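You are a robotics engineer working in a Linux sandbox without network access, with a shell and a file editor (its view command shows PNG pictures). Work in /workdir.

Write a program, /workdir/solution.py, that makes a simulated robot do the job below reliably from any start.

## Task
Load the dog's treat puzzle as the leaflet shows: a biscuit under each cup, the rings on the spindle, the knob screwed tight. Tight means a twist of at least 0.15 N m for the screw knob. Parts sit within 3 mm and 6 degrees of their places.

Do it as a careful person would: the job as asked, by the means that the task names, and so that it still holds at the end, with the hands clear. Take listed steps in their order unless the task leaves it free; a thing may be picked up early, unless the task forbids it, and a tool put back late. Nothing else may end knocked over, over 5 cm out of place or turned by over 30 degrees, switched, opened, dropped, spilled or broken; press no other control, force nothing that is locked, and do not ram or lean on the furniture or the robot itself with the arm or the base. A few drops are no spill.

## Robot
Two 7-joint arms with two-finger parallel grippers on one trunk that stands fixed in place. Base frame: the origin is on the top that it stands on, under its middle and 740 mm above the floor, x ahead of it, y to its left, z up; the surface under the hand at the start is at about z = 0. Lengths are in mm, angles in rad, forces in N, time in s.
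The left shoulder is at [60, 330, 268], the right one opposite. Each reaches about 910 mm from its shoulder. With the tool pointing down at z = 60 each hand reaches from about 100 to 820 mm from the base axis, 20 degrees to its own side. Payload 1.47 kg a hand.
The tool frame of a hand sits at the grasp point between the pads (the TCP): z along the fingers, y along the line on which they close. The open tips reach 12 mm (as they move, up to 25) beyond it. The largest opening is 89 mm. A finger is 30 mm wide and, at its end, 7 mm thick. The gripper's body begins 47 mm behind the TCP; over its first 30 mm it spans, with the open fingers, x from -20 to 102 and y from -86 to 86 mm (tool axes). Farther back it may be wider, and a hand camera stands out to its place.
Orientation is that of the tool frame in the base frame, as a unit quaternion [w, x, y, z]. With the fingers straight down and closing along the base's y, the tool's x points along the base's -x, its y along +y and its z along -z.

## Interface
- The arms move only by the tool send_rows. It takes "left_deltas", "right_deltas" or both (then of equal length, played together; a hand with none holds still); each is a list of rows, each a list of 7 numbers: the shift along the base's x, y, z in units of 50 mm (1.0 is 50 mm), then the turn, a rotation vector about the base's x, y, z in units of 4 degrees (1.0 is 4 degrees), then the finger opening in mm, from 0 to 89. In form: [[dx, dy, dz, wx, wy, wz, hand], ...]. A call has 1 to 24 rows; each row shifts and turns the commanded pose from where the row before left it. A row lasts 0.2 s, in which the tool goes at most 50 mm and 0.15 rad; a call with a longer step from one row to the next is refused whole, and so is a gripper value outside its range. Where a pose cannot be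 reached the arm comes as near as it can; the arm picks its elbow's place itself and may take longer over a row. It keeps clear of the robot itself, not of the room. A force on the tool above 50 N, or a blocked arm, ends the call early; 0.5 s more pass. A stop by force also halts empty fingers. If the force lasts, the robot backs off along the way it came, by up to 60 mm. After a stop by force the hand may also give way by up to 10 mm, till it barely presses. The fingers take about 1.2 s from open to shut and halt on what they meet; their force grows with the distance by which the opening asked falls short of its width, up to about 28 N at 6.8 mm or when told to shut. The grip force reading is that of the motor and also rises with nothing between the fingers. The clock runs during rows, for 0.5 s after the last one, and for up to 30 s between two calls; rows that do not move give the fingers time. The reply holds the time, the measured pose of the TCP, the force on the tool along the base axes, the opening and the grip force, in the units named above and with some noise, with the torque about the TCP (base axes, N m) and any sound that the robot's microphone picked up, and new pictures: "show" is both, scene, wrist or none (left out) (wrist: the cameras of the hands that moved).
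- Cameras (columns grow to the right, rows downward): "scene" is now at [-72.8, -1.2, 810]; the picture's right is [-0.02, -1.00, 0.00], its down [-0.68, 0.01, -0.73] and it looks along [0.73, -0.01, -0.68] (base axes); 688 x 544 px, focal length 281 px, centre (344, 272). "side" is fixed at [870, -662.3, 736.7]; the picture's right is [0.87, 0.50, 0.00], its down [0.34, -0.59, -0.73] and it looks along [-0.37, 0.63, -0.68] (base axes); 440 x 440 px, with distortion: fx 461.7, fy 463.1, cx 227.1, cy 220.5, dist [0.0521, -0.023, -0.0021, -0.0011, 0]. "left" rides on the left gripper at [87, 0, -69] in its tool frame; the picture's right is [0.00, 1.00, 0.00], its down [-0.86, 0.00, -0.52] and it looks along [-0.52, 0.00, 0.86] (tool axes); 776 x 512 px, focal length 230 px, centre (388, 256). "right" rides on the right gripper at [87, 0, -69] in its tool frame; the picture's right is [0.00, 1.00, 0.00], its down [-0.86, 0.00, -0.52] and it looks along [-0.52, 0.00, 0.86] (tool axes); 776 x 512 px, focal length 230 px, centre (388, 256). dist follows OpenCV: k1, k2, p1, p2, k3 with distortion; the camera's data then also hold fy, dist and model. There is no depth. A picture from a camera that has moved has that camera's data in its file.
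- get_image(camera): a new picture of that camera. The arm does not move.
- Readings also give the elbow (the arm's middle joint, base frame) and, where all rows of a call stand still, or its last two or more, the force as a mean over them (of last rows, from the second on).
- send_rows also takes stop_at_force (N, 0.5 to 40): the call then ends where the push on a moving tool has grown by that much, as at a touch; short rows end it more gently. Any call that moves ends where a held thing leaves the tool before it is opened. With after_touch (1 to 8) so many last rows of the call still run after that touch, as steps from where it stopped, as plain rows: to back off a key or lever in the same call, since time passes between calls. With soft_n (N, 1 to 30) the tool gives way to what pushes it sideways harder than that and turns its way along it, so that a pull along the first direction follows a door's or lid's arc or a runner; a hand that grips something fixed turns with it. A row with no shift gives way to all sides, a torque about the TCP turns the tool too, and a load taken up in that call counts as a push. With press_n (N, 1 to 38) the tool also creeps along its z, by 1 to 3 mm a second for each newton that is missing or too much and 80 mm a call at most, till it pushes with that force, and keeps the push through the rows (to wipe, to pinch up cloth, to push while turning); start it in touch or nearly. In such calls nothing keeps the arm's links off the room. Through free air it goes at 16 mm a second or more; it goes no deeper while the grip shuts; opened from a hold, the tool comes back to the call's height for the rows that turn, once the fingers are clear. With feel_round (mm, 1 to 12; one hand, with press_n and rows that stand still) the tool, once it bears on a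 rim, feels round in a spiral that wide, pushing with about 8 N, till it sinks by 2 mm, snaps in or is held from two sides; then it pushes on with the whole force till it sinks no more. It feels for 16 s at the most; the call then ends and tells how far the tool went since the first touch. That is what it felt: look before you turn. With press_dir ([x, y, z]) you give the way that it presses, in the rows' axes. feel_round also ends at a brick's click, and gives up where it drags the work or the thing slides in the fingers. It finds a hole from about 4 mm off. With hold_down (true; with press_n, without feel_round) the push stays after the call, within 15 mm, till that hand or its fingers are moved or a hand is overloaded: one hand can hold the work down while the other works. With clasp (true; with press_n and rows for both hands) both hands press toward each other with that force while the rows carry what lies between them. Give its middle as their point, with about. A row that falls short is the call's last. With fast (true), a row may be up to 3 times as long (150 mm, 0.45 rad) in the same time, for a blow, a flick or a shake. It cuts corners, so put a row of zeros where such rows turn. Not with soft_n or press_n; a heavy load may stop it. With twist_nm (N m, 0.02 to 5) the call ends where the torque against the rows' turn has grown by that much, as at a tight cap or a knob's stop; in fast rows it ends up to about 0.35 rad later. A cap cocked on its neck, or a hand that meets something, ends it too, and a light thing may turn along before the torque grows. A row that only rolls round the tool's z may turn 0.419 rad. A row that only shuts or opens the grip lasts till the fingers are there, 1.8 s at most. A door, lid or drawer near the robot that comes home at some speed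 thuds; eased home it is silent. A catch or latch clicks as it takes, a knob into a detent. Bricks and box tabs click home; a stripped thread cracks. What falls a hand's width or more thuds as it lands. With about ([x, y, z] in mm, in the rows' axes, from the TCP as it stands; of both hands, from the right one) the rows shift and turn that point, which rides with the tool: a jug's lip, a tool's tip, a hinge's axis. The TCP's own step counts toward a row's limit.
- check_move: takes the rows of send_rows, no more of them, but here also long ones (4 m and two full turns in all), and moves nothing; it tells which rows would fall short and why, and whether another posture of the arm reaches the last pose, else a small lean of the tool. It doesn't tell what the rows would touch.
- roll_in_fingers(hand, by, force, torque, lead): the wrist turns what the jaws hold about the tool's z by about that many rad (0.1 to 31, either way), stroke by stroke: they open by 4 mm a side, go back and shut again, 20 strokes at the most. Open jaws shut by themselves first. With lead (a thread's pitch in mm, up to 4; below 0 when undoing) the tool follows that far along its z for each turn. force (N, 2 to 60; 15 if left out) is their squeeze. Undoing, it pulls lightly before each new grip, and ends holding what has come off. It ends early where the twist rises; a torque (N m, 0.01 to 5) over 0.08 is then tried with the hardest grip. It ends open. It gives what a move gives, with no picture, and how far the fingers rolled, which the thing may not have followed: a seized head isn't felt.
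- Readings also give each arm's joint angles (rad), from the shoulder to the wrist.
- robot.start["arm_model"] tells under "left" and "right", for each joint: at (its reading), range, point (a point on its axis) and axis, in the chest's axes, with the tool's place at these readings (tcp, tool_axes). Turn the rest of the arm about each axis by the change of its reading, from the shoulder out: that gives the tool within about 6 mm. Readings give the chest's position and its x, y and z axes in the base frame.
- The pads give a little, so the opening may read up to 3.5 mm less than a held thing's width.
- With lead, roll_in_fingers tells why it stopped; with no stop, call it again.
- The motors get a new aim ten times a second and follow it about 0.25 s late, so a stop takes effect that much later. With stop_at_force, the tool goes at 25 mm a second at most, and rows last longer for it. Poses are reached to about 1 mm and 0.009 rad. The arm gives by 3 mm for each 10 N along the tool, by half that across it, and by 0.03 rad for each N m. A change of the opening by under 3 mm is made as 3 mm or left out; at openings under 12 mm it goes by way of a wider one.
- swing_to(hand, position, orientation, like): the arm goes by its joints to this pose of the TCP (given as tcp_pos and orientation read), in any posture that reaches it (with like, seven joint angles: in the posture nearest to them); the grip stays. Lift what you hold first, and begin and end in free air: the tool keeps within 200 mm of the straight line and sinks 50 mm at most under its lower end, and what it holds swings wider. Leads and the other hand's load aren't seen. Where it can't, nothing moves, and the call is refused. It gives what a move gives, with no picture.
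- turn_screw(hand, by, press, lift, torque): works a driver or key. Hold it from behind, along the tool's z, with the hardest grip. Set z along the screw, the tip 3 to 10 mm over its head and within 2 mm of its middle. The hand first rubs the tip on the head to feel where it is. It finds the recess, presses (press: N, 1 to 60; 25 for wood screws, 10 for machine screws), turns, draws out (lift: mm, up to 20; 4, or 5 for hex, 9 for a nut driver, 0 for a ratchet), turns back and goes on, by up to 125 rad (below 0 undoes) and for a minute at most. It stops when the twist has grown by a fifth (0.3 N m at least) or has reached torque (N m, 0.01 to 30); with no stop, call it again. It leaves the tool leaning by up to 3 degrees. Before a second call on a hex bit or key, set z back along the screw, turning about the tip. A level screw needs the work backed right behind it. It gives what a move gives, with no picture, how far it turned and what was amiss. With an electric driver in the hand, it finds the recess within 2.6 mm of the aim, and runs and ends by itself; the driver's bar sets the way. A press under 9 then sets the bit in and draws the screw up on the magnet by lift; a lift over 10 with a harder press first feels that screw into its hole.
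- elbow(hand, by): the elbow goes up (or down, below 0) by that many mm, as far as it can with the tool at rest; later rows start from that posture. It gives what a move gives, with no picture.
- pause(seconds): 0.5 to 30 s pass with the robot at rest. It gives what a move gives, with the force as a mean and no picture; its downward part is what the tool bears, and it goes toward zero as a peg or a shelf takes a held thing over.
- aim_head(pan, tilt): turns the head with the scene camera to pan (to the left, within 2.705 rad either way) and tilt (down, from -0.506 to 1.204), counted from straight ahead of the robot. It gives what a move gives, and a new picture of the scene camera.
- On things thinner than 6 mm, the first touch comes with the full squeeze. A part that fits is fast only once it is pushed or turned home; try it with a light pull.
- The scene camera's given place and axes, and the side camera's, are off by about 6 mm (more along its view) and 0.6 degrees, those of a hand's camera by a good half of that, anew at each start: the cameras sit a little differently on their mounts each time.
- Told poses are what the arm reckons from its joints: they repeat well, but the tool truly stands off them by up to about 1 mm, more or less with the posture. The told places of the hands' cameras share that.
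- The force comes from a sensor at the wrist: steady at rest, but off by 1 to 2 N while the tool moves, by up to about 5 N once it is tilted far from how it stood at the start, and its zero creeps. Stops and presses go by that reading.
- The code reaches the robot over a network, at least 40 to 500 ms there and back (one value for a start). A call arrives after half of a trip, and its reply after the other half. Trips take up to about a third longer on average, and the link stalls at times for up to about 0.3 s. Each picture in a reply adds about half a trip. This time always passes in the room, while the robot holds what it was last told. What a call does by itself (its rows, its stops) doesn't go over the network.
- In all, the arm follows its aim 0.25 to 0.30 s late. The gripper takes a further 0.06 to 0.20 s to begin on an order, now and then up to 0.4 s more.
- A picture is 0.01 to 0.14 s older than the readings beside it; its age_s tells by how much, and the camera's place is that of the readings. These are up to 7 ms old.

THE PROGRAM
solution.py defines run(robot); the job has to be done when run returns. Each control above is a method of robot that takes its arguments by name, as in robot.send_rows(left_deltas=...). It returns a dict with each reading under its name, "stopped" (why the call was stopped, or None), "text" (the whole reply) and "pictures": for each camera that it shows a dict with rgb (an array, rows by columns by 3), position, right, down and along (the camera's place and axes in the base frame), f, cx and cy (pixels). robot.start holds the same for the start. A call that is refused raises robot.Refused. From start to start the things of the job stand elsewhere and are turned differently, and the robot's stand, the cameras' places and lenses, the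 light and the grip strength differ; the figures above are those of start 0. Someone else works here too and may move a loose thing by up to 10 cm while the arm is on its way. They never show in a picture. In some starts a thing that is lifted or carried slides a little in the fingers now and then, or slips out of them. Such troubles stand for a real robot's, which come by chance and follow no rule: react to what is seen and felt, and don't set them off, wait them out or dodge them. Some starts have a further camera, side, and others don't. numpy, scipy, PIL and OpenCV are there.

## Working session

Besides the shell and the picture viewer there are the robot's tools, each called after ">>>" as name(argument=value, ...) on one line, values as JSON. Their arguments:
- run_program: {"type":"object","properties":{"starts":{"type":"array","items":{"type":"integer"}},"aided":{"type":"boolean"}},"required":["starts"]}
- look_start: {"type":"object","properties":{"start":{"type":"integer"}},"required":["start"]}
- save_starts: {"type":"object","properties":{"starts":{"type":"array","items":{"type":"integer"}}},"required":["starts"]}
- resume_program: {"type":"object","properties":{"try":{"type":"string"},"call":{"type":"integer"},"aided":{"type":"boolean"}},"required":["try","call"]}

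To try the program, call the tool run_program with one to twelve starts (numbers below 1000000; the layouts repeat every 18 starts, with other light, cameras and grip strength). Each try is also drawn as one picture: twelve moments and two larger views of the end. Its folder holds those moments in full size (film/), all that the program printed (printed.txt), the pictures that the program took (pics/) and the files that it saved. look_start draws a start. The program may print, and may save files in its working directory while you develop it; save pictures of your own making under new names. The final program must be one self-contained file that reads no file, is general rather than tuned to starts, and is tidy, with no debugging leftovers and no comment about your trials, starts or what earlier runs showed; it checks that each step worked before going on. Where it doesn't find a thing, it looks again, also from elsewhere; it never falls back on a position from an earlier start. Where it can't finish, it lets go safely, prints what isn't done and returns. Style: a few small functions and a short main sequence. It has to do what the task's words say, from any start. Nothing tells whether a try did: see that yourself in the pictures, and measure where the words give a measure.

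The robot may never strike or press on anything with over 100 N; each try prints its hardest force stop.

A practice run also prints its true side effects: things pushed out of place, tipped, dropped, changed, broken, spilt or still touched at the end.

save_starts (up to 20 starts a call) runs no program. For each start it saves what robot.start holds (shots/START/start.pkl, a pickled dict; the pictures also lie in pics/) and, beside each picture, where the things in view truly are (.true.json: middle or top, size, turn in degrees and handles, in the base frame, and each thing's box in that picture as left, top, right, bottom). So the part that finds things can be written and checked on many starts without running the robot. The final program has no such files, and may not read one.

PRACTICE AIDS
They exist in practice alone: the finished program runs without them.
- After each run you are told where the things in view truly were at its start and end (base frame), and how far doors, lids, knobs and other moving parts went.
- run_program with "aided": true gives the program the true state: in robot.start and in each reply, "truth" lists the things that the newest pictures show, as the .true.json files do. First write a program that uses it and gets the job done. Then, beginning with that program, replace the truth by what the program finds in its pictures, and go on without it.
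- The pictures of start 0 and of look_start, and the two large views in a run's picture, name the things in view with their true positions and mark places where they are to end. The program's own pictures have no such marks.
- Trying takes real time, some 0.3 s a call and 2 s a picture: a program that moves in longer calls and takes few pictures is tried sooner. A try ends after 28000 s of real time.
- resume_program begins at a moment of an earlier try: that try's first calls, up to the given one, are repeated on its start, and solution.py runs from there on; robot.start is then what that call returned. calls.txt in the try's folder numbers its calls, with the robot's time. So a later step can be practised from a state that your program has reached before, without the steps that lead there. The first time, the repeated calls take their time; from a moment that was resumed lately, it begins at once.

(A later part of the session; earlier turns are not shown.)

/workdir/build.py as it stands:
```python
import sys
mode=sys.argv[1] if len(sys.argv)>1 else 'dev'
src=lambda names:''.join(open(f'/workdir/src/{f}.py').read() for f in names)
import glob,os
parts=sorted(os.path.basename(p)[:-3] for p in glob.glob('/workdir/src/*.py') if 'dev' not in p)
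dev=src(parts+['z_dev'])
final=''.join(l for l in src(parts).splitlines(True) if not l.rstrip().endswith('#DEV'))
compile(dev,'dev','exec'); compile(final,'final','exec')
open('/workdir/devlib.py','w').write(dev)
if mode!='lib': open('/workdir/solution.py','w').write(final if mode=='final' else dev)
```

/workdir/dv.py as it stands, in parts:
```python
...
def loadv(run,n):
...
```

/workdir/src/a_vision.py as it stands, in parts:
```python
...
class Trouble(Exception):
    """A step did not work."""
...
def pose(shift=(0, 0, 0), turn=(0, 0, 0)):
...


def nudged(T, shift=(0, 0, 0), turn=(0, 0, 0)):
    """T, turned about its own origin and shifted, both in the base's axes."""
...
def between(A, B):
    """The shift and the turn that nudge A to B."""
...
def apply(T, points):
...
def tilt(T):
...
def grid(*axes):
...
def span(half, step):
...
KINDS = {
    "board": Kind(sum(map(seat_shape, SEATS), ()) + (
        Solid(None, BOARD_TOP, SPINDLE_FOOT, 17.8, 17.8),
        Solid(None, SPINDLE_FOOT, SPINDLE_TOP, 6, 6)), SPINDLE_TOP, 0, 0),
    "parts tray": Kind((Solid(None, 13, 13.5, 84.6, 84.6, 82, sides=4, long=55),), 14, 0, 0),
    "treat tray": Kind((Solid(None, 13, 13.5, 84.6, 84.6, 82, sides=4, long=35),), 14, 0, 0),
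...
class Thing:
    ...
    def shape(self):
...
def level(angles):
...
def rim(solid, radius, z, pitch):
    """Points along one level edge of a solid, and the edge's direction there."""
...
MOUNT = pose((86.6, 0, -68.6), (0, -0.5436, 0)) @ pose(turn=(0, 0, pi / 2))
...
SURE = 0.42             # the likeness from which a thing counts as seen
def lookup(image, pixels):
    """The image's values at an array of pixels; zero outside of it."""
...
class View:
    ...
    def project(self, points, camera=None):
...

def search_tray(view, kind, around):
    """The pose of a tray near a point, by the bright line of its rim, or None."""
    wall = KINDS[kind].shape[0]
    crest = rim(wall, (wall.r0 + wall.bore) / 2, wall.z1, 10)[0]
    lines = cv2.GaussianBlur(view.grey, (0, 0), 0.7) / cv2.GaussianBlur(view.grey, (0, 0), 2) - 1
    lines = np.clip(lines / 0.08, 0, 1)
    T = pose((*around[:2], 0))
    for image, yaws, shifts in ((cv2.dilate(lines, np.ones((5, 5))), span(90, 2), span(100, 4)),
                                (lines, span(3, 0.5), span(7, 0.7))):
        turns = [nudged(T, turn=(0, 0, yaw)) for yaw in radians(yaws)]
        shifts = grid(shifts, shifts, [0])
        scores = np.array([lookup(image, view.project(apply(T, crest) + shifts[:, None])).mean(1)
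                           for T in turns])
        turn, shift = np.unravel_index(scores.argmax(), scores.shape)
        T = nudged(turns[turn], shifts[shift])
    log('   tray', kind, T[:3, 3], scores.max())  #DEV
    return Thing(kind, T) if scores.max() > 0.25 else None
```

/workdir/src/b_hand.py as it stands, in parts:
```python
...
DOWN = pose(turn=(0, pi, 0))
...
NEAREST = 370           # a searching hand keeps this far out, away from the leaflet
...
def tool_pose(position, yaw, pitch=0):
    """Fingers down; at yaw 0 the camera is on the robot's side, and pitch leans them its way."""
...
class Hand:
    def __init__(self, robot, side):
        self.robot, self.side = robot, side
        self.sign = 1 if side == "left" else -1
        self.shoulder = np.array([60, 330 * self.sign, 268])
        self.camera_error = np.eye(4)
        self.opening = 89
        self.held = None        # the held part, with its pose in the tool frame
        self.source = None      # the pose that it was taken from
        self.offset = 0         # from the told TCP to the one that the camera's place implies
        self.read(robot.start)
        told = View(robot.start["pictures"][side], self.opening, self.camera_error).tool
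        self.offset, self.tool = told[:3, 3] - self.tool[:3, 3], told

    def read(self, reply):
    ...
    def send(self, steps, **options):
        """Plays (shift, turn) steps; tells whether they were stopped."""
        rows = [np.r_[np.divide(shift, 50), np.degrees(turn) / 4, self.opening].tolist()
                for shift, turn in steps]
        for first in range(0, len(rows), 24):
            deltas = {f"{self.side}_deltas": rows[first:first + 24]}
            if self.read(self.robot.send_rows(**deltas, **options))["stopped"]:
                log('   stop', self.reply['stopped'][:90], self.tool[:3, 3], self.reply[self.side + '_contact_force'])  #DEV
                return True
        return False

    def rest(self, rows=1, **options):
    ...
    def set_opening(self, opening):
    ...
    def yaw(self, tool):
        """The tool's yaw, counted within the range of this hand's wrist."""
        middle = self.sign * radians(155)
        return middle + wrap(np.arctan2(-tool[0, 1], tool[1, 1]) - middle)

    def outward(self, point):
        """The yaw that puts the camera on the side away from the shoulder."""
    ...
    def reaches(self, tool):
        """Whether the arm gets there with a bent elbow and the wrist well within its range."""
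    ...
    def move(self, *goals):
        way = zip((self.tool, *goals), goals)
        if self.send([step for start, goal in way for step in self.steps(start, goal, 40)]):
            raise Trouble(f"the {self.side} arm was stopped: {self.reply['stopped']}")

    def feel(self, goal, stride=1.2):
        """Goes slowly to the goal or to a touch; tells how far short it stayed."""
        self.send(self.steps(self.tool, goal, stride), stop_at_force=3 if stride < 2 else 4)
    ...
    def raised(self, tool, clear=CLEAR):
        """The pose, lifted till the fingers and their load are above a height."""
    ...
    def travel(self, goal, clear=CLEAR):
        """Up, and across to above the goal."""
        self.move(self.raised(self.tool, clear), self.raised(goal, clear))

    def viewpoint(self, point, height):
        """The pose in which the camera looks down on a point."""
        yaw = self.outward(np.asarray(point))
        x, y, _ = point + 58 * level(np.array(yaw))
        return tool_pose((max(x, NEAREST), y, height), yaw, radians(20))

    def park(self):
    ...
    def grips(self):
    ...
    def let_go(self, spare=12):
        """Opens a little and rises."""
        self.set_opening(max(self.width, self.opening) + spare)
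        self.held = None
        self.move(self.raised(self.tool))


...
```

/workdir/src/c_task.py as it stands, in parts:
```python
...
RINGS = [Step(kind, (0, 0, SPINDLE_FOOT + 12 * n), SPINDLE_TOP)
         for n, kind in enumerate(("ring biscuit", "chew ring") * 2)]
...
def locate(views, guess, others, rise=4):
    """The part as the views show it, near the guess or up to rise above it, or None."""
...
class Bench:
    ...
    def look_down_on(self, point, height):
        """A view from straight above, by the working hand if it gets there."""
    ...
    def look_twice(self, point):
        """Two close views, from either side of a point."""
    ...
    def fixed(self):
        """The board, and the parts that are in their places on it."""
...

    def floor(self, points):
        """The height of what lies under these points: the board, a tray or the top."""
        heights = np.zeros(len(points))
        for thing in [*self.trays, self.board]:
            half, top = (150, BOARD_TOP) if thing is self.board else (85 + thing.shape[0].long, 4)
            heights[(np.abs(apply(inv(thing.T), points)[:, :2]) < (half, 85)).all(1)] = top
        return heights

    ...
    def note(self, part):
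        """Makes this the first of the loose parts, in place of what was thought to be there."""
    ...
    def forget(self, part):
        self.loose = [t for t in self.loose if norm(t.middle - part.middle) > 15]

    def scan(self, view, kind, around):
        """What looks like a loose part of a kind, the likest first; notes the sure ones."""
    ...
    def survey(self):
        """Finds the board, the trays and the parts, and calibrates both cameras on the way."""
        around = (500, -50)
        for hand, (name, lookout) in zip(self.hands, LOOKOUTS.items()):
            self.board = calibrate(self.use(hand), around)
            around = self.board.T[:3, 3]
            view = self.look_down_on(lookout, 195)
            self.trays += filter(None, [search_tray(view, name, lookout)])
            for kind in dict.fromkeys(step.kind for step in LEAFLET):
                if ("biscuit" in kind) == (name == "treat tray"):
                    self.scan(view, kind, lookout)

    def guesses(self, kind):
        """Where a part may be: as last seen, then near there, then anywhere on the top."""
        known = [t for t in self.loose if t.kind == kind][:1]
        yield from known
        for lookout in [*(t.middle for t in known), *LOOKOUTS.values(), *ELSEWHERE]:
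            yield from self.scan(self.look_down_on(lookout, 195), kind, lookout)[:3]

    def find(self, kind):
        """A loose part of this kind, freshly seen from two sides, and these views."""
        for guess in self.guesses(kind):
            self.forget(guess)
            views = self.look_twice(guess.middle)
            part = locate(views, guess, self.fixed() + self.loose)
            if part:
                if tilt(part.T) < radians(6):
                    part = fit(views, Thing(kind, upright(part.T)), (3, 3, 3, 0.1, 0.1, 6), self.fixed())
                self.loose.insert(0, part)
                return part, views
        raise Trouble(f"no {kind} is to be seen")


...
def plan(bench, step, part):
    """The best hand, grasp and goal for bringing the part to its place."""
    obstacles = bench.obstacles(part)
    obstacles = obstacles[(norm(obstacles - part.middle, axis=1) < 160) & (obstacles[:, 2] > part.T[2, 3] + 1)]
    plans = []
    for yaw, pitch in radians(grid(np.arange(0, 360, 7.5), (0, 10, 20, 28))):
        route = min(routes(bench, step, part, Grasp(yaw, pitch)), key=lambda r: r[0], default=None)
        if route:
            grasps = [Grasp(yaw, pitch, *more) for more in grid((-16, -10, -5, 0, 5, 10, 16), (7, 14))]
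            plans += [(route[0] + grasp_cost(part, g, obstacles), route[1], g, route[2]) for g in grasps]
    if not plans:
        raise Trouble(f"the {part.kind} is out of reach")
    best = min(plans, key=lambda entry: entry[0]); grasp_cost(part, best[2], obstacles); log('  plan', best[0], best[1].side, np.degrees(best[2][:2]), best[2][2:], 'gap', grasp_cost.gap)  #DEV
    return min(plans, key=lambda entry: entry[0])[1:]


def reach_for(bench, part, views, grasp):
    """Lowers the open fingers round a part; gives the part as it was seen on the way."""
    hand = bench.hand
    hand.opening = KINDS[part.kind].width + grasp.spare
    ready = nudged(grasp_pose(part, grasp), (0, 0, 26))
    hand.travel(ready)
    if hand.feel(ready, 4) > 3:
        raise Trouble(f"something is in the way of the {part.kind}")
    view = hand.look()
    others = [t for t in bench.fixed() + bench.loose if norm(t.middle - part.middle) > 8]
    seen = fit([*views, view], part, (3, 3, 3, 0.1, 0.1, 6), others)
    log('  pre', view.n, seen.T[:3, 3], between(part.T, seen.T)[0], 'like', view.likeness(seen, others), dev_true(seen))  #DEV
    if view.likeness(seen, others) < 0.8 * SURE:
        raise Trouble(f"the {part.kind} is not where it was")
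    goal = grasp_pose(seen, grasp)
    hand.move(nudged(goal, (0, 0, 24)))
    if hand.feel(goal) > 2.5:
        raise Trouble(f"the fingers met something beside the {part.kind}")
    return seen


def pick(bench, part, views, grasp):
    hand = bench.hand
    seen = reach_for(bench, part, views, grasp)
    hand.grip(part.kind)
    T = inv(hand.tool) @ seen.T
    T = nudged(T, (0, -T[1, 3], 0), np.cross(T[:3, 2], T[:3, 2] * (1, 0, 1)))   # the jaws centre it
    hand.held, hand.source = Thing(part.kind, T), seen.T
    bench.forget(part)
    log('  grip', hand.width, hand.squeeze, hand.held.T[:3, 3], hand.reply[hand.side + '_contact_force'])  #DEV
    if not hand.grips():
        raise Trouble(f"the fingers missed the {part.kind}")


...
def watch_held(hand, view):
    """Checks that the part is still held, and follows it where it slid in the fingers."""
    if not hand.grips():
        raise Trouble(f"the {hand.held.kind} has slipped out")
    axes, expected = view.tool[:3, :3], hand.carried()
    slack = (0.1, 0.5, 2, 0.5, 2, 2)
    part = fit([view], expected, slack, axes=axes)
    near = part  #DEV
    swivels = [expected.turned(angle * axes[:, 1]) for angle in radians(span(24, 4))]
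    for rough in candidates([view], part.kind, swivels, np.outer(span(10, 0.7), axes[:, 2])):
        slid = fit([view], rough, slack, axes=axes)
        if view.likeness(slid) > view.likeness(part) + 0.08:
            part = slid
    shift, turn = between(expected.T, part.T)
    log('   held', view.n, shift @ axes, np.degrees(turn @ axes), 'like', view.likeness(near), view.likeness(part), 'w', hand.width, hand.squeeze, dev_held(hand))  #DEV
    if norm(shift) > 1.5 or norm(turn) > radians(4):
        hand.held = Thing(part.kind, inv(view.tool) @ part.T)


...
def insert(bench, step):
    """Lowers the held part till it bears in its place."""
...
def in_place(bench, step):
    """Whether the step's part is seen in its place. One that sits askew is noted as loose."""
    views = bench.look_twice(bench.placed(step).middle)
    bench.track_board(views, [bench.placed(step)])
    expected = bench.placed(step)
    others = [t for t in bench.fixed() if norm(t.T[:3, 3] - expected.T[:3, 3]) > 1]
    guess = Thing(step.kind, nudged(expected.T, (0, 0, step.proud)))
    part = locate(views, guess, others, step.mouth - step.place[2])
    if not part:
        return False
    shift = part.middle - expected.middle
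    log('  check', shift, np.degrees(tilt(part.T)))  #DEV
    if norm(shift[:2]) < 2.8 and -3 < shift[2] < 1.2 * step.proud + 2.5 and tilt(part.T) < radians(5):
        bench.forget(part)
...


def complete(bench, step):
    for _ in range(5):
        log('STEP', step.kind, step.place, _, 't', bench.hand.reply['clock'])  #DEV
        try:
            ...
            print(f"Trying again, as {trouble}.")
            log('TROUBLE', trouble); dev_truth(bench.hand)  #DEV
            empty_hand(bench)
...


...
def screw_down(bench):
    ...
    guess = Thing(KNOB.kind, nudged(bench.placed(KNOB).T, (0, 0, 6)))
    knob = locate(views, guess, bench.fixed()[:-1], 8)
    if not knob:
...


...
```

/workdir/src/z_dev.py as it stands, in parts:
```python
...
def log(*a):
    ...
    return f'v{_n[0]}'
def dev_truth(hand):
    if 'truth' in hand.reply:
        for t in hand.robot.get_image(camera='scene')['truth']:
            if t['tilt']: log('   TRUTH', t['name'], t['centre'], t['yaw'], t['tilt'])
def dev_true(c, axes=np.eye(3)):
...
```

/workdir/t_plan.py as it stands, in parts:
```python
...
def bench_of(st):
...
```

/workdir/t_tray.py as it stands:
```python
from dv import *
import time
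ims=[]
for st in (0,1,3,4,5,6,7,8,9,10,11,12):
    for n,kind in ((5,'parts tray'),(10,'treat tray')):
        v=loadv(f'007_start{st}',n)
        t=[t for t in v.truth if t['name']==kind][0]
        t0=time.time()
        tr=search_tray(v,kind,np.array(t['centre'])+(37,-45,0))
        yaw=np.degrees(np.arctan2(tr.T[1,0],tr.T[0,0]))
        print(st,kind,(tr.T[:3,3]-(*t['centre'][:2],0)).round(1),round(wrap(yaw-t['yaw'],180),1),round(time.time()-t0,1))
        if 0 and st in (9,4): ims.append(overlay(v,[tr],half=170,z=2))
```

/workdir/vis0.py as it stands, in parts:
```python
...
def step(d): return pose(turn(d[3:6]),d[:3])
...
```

```bash
cd /workdir && python3 - <<'E'
def sub(p,pairs):
    s=open(p).read()
    for a,b in pairs:
        assert s.count(a)==1,(p,a,s.count(a))
        s=s.replace(a,b)
    open(p,'w').write(s)
p='src/a_vision.py'; s=open(p).read()
i=s.index('def search_tray')
s=s[:i]+'''def match_rim(view, tray, turn, shift, steps):
    """The tray, moved within these bounds onto the bright line of its rim, and how well it fits."""
    wall = tray.shape[0]
    crest = rim(wall, (wall.r0 + wall.bore) / 2, wall.z1, 10)[0]
    lines = cv2.GaussianBlur(view.grey, (0, 0), 0.7) / cv2.GaussianBlur(view.grey, (0, 0), 2) - 1
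    lines = cv2.dilate(np.clip(lines / 0.08, 0, 1), np.ones((1 + 2 * int(shift / steps / 2),) * 2))
    poses = [nudged(tray.T, turn=(0, 0, yaw)) for yaw in radians(span(turn, min(2, turn / 6)))]
    shifts = grid(span(shift, shift / steps), span(shift, shift / steps), [0])
    scores = np.array([lookup(lines, view.project(apply(T, crest) + shifts[:, None])).mean(1)
                       - 0.02 * norm(shifts, axis=1) / shift for T in poses])
    best = np.unravel_index(scores.argmax(), scores.shape)
    return Thing(tray.kind, nudged(poses[best[0]], shifts[best[1]])), scores[best]


def track_tray(view, tray):
    """The tray with its pose made exact, if the picture shows enough of it."""
    moved, score = match_rim(view, tray, 3, 7, 10)
    log('   tray', view.n, tray.kind, moved.T[:3, 3], np.degrees(between(tray.T, moved.T)[1][2]), score)  #DEV
    return moved if score > 0.4 else tray


def search_tray(view, kind, around):
    """The tray that lies near a point, or None."""
    tray, score = match_rim(view, Thing(kind, pose(around)), 90, 120, 30)
    return track_tray(view, tray) if score > 0.5 else None
'''
open(p,'w').write(s)
sub('src/b_hand.py',[
('''            if self.read(self.robot.send_rows(**deltas, **options))["stopped"]:
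''','''            self.read(self.robot.send_rows(**deltas, **options))
            if self.held and not self.grips():
                raise Trouble(f"the {self.held.kind} has slipped out")
            if self.reply["stopped"]:
'''),
('''        middle = self.sign * radians(155)
''','''        middle = self.outward(tool[:3, 3])
'''),
('''            raise Trouble(f"the {self.side} arm was stopped: {self.reply['stopped']}")
''','''            raise Trouble(f"the {self.side} arm was stopped: {self.reply['stopped']}")
        if norm(between(self.tool, goals[-1])[0]) > 8:
            raise Trouble(f"the {self.side} arm fell short")
'''),
('''        """Up, and across to above the goal."""
        self.move(self.raised(self.tool, clear), self.raised(goal, clear))
''','''        """Up, and across to above the goal. A high elbow keeps the joints off their limits."""
        self.move(self.raised(self.tool, clear), self.raised(goal, clear))
        if abs(self.reply[f"{self.side}_joint angles"][2]) > 0.7:
            self.read(self.robot.elbow(hand=self.side, by=200))
'''),
('''        """The pose in which the camera looks down on a point."""
        yaw = self.outward(np.asarray(point))
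        x, y, _ = point + 58 * level(np.array(yaw))
        return tool_pose((max(x, NEAREST), y, height), yaw, radians(20))
''','''        """The pose for looking down on a point, leaning only as much as the reach needs."""
        yaw = self.outward(np.asarray(point))
        for pitch in radians((0, 15, 30)):
            x, y, _ = point + (height * (1.3 * pitch - 0.8) + 120) * level(np.array(yaw))
            tool = tool_pose((max(x, NEAREST), y, height), yaw, pitch)
            if self.reaches(tool):
                break
        return tool
'''),
('''        self.set_opening(max(self.width, self.opening) + spare)
        self.held = None
''','''        self.held = None
        self.set_opening(max(self.width, self.opening) + spare)
'''),
])
sub('src/c_task.py',[
('''    def floor(self, points):''','''    def around(self, part):
        """Everything that may hide some of this part."""
        parts = self.fixed()[1:] + self.loose
        return [self.board] + [t for t in parts if norm(t.middle - part.middle) > 15]

    def floor(self, points):'''),
('''if norm(t.middle - part.middle) > 15]

    def scan''','''if norm((t.middle - part.middle)[:2]) > 15]

    def scan'''),
('''            self.forget(guess)
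            views = self.look_twice(guess.middle)
            part = locate(views, guess, self.fixed() + self.loose)
''','''            self.loose = [t for t in self.loose if t is not guess]
            views = self.look_twice(guess.middle)
            part = locate(views, guess, self.around(guess))
'''),
('''(3, 3, 3, 0.1, 0.1, 6), self.fixed())
                self.loose.insert(0, part)
''','''(3, 3, 3, 0.1, 0.1, 6), self.around(part))
                self.note(part)
                self.trays = [track_tray(views[0], tray) for tray in self.trays]
'''),
('''    for yaw, pitch in radians(grid(np.arange(0, 360, 7.5), (0, 10, 20, 28))):''','''    styles = [s for s in grid(span(20, 5), (7, 14)) if abs(s[0]) <= 10 + KINDS[part.kind].width / 5]
    for yaw, pitch in radians(grid(np.arange(0, 360, 5), (0, 10, 20, 28))):'''),
('''for more in grid((-16, -10, -5, 0, 5, 10, 16), (7, 14))]''','''for more in styles]'''),
('''    others = [t for t in bench.fixed() + bench.loose if norm(t.middle - part.middle) > 8]
''','''    others = bench.around(part)
'''),
('< 0.8 * SURE:','< 0.6 * SURE:'),
('''    if not hand.grips():
        raise Trouble(f"the {hand.held.kind} has slipped out")
    axes,''','''    axes,'''),
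('"""Checks that the part is still held, and follows it where it slid in the fingers."""','"""Follows the held part where it slid in the fingers."""'),
('''    others = [t for t in bench.fixed() if norm(t.T[:3, 3] - expected.T[:3, 3]) > 1]
''',''),
('''    part = locate(views, guess, others, step.mouth''','''    part = locate(views, guess, bench.around(guess), step.mouth'''),
('bench.fixed()[:-1], 8)','bench.around(guess), 8)'),
('self.look_down_on(lookout, 195)\n','self.look_down_on(lookout, 200)\n'),
('self.look_down_on(lookout, 195),','self.look_down_on(lookout, 200),'),
("log('TROUBLE', trouble); dev_truth(bench.hand)","log('TROUBLE', trouble, bench.hand.tool[:3, 3]); dev_truth(bench.hand, step.kind)"),
("""'t', bench.hand.reply['clock'])""","""'t', bench.hand.reply['clock'], 'j1', [h.reply[h.side + '_joint angles'][0] for h in bench.hands])"""),
])
sub('src/z_dev.py',[('def dev_truth(hand):','def dev_truth(hand, kind):'),("if t['tilt']: log","if t['tilt'] > 3 or t['name'].replace(' puzzle', '') == kind: log")])
E
python3 build.py; sed -i "s/search_tray(v,kind,np.array(t\['centre'\])+(37,-45,0))/search_tray(v,kind,np.array(t['centre'])+(37,-45,-7))/; s/for st in (0,.*/for st in (0,1,4,6,9):/" t_tray.py; python3 t_tray.py | paste - - | cut -c1-150; cat > t1.py <<'E'
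from dv import *
from t_plan import bench_of
b=bench_of(9); b.trays.append(Thing('parts tray',pose((503.3,274.6,0),(0,0,radians(94)))))
ring=Thing('chew ring',pose((456,162.6,3.6)))
for n in (109,110,111,114,119):
    v=loadv('014_start9',n); t=[track_tray(v,t) for t in b.trays]
    print(apply(inv(t[1].T),ring.middle))
b.trays=t; b.loose=[ring]; plan(b,RINGS[3],ring)
h=b.hands[0]
for p in ((520,260,0),(640,-150,0),(700,230,0),(380,-120,0)):
    for H in (150,200):
        T=h.viewpoint(np.array(p,float),H); print(p,H,T[:3,3],np.degrees(tilt(T@DOWN)),(T@MOUNT)[:3,3],h.reaches(T))
E
python3 t1.py
```

```text
   tray 5 parts tray [509.00 276.70 0.00] 1.00 0.83	0 parts tray [ 1.  -0.3  0. ] 0.0 1.0
   tray 10 treat tray [500.30 -357.00 0.00] 1.50 0.94	0 treat tray [ 0.3 -1.   0. ] 0.5 0.9
   tray 5 parts tray [491.00 274.30 0.00] 0.00 0.97	1 parts tray [1.  2.3 0. ] 0.0 0.9
   tray 10 treat tray [469.70 -335.60 0.00] -1.00 0.99	1 treat tray [1.7 0.4 0. ] 0.0 0.9
   tray 5 parts tray [477.00 273.10 0.00] -0.50 0.93	4 parts tray [1.  1.1 0. ] 0.5 0.9
   tray 10 treat tray [510.30 -356.00 0.00] 0.00 1.00	4 treat tray [ 0.3 -1.   0. ] 0.0 0.9
   tray 5 parts tray [541.70 273.60 0.00] 0.50 0.67	6 parts tray [1.7 1.6 0. ] 0.5 0.9
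   tray 10 treat tray [529.70 -377.40 0.00] 0.00 0.77	6 treat tray [1.7 1.6 0. ] 0.0 0.9
   tray 5 parts tray [504.30 276.00 0.00] 0.00 0.95	9 parts tray [ 0.3 -1.   0. ] 0.0 1.0
   tray 10 treat tray [488.00 -356.30 0.00] -0.50 0.99	9 treat tray [ 1.  -0.3  0. ] 0.5 0.9
   tray 109 treat tray [488.40 -355.30 0.00] 0.50 0.16
   tray 109 parts tray [504.70 276.70 0.00] 0.50 0.69
[-109.93   57.5     9.6 ]
   tray 110 treat tray [488.40 -355.30 0.00] 0.00 0.40
   tray 110 parts tray [504.70 276.70 0.00] 0.00 0.52
[-110.42   56.54    9.6 ]
   tray 111 treat tray [488.40 -359.50 0.00] 1.00 0.19
   tray 111 parts tray [504.70 276.70 0.00] 0.50 0.35
[-108.43   55.      9.6 ]
   tray 114 treat tray [487.00 -353.90 0.00] -0.50 0.17
   tray 114 parts tray [504.00 276.70 0.00] 0.00 0.72
[-110.47   55.84    9.6 ]
   tray 119 treat tray [487.70 -356.00 0.00] 0.50 0.18
   tray 119 parts tray [504.00 276.70 0.00] 0.50 0.71
[-109.98   56.8     9.6 ]
  plan 6.08 left [230.00 0.00] (20.00 7.00) gap 4.69
(520, 260, 0) 150 [520. 260. 150.] 0.0 [605.61 246.97 218.6 ] True
(520, 260, 0) 200 [559.54 253.98 200.  ] 0.0 [645.16 240.95 268.6 ] True
(640, -150, 0) 150 [ 600.67 -117.45  150.  ] 15.000000000000018 [ 651.44 -159.46  238.68] True
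(640, -150, 0) 200 [565.94 -88.71 200.  ] 29.999999999999964 [ 597.29 -114.65  302.71] True
(700, 230, 0) 150 [700. 230. 150.] 0.0 [785.56 216.63 218.6 ] True
(700, 230, 0) 200 [672.27 234.33 200.  ] 14.99999999999997 [737.37 224.16 288.68] True
(380, -120, 0) 150 [ 380. -120.  150.] 0.0 [ 430.19 -190.58  218.6 ] True
(380, -120, 0) 200 [ 403.18 -152.6   200.  ] 0.0 [ 453.37 -223.17  268.6 ] True
```

```bash
cd /workdir && python3 - <<'E'
p='src/c_task.py'; s=open(p).read()
a='''self.trays = [track_tray(views[0], tray) for tray in self.trays]'''
assert a in s
s=s.replace(a,'''self.trays = [track_tray(views[0], tray) if norm(tray.middle - part.middle) < 200
                              else tray for tray in self.trays]''')
open(p,'w').write(s)
E
python3 build.py
```

```text
(no output)
```

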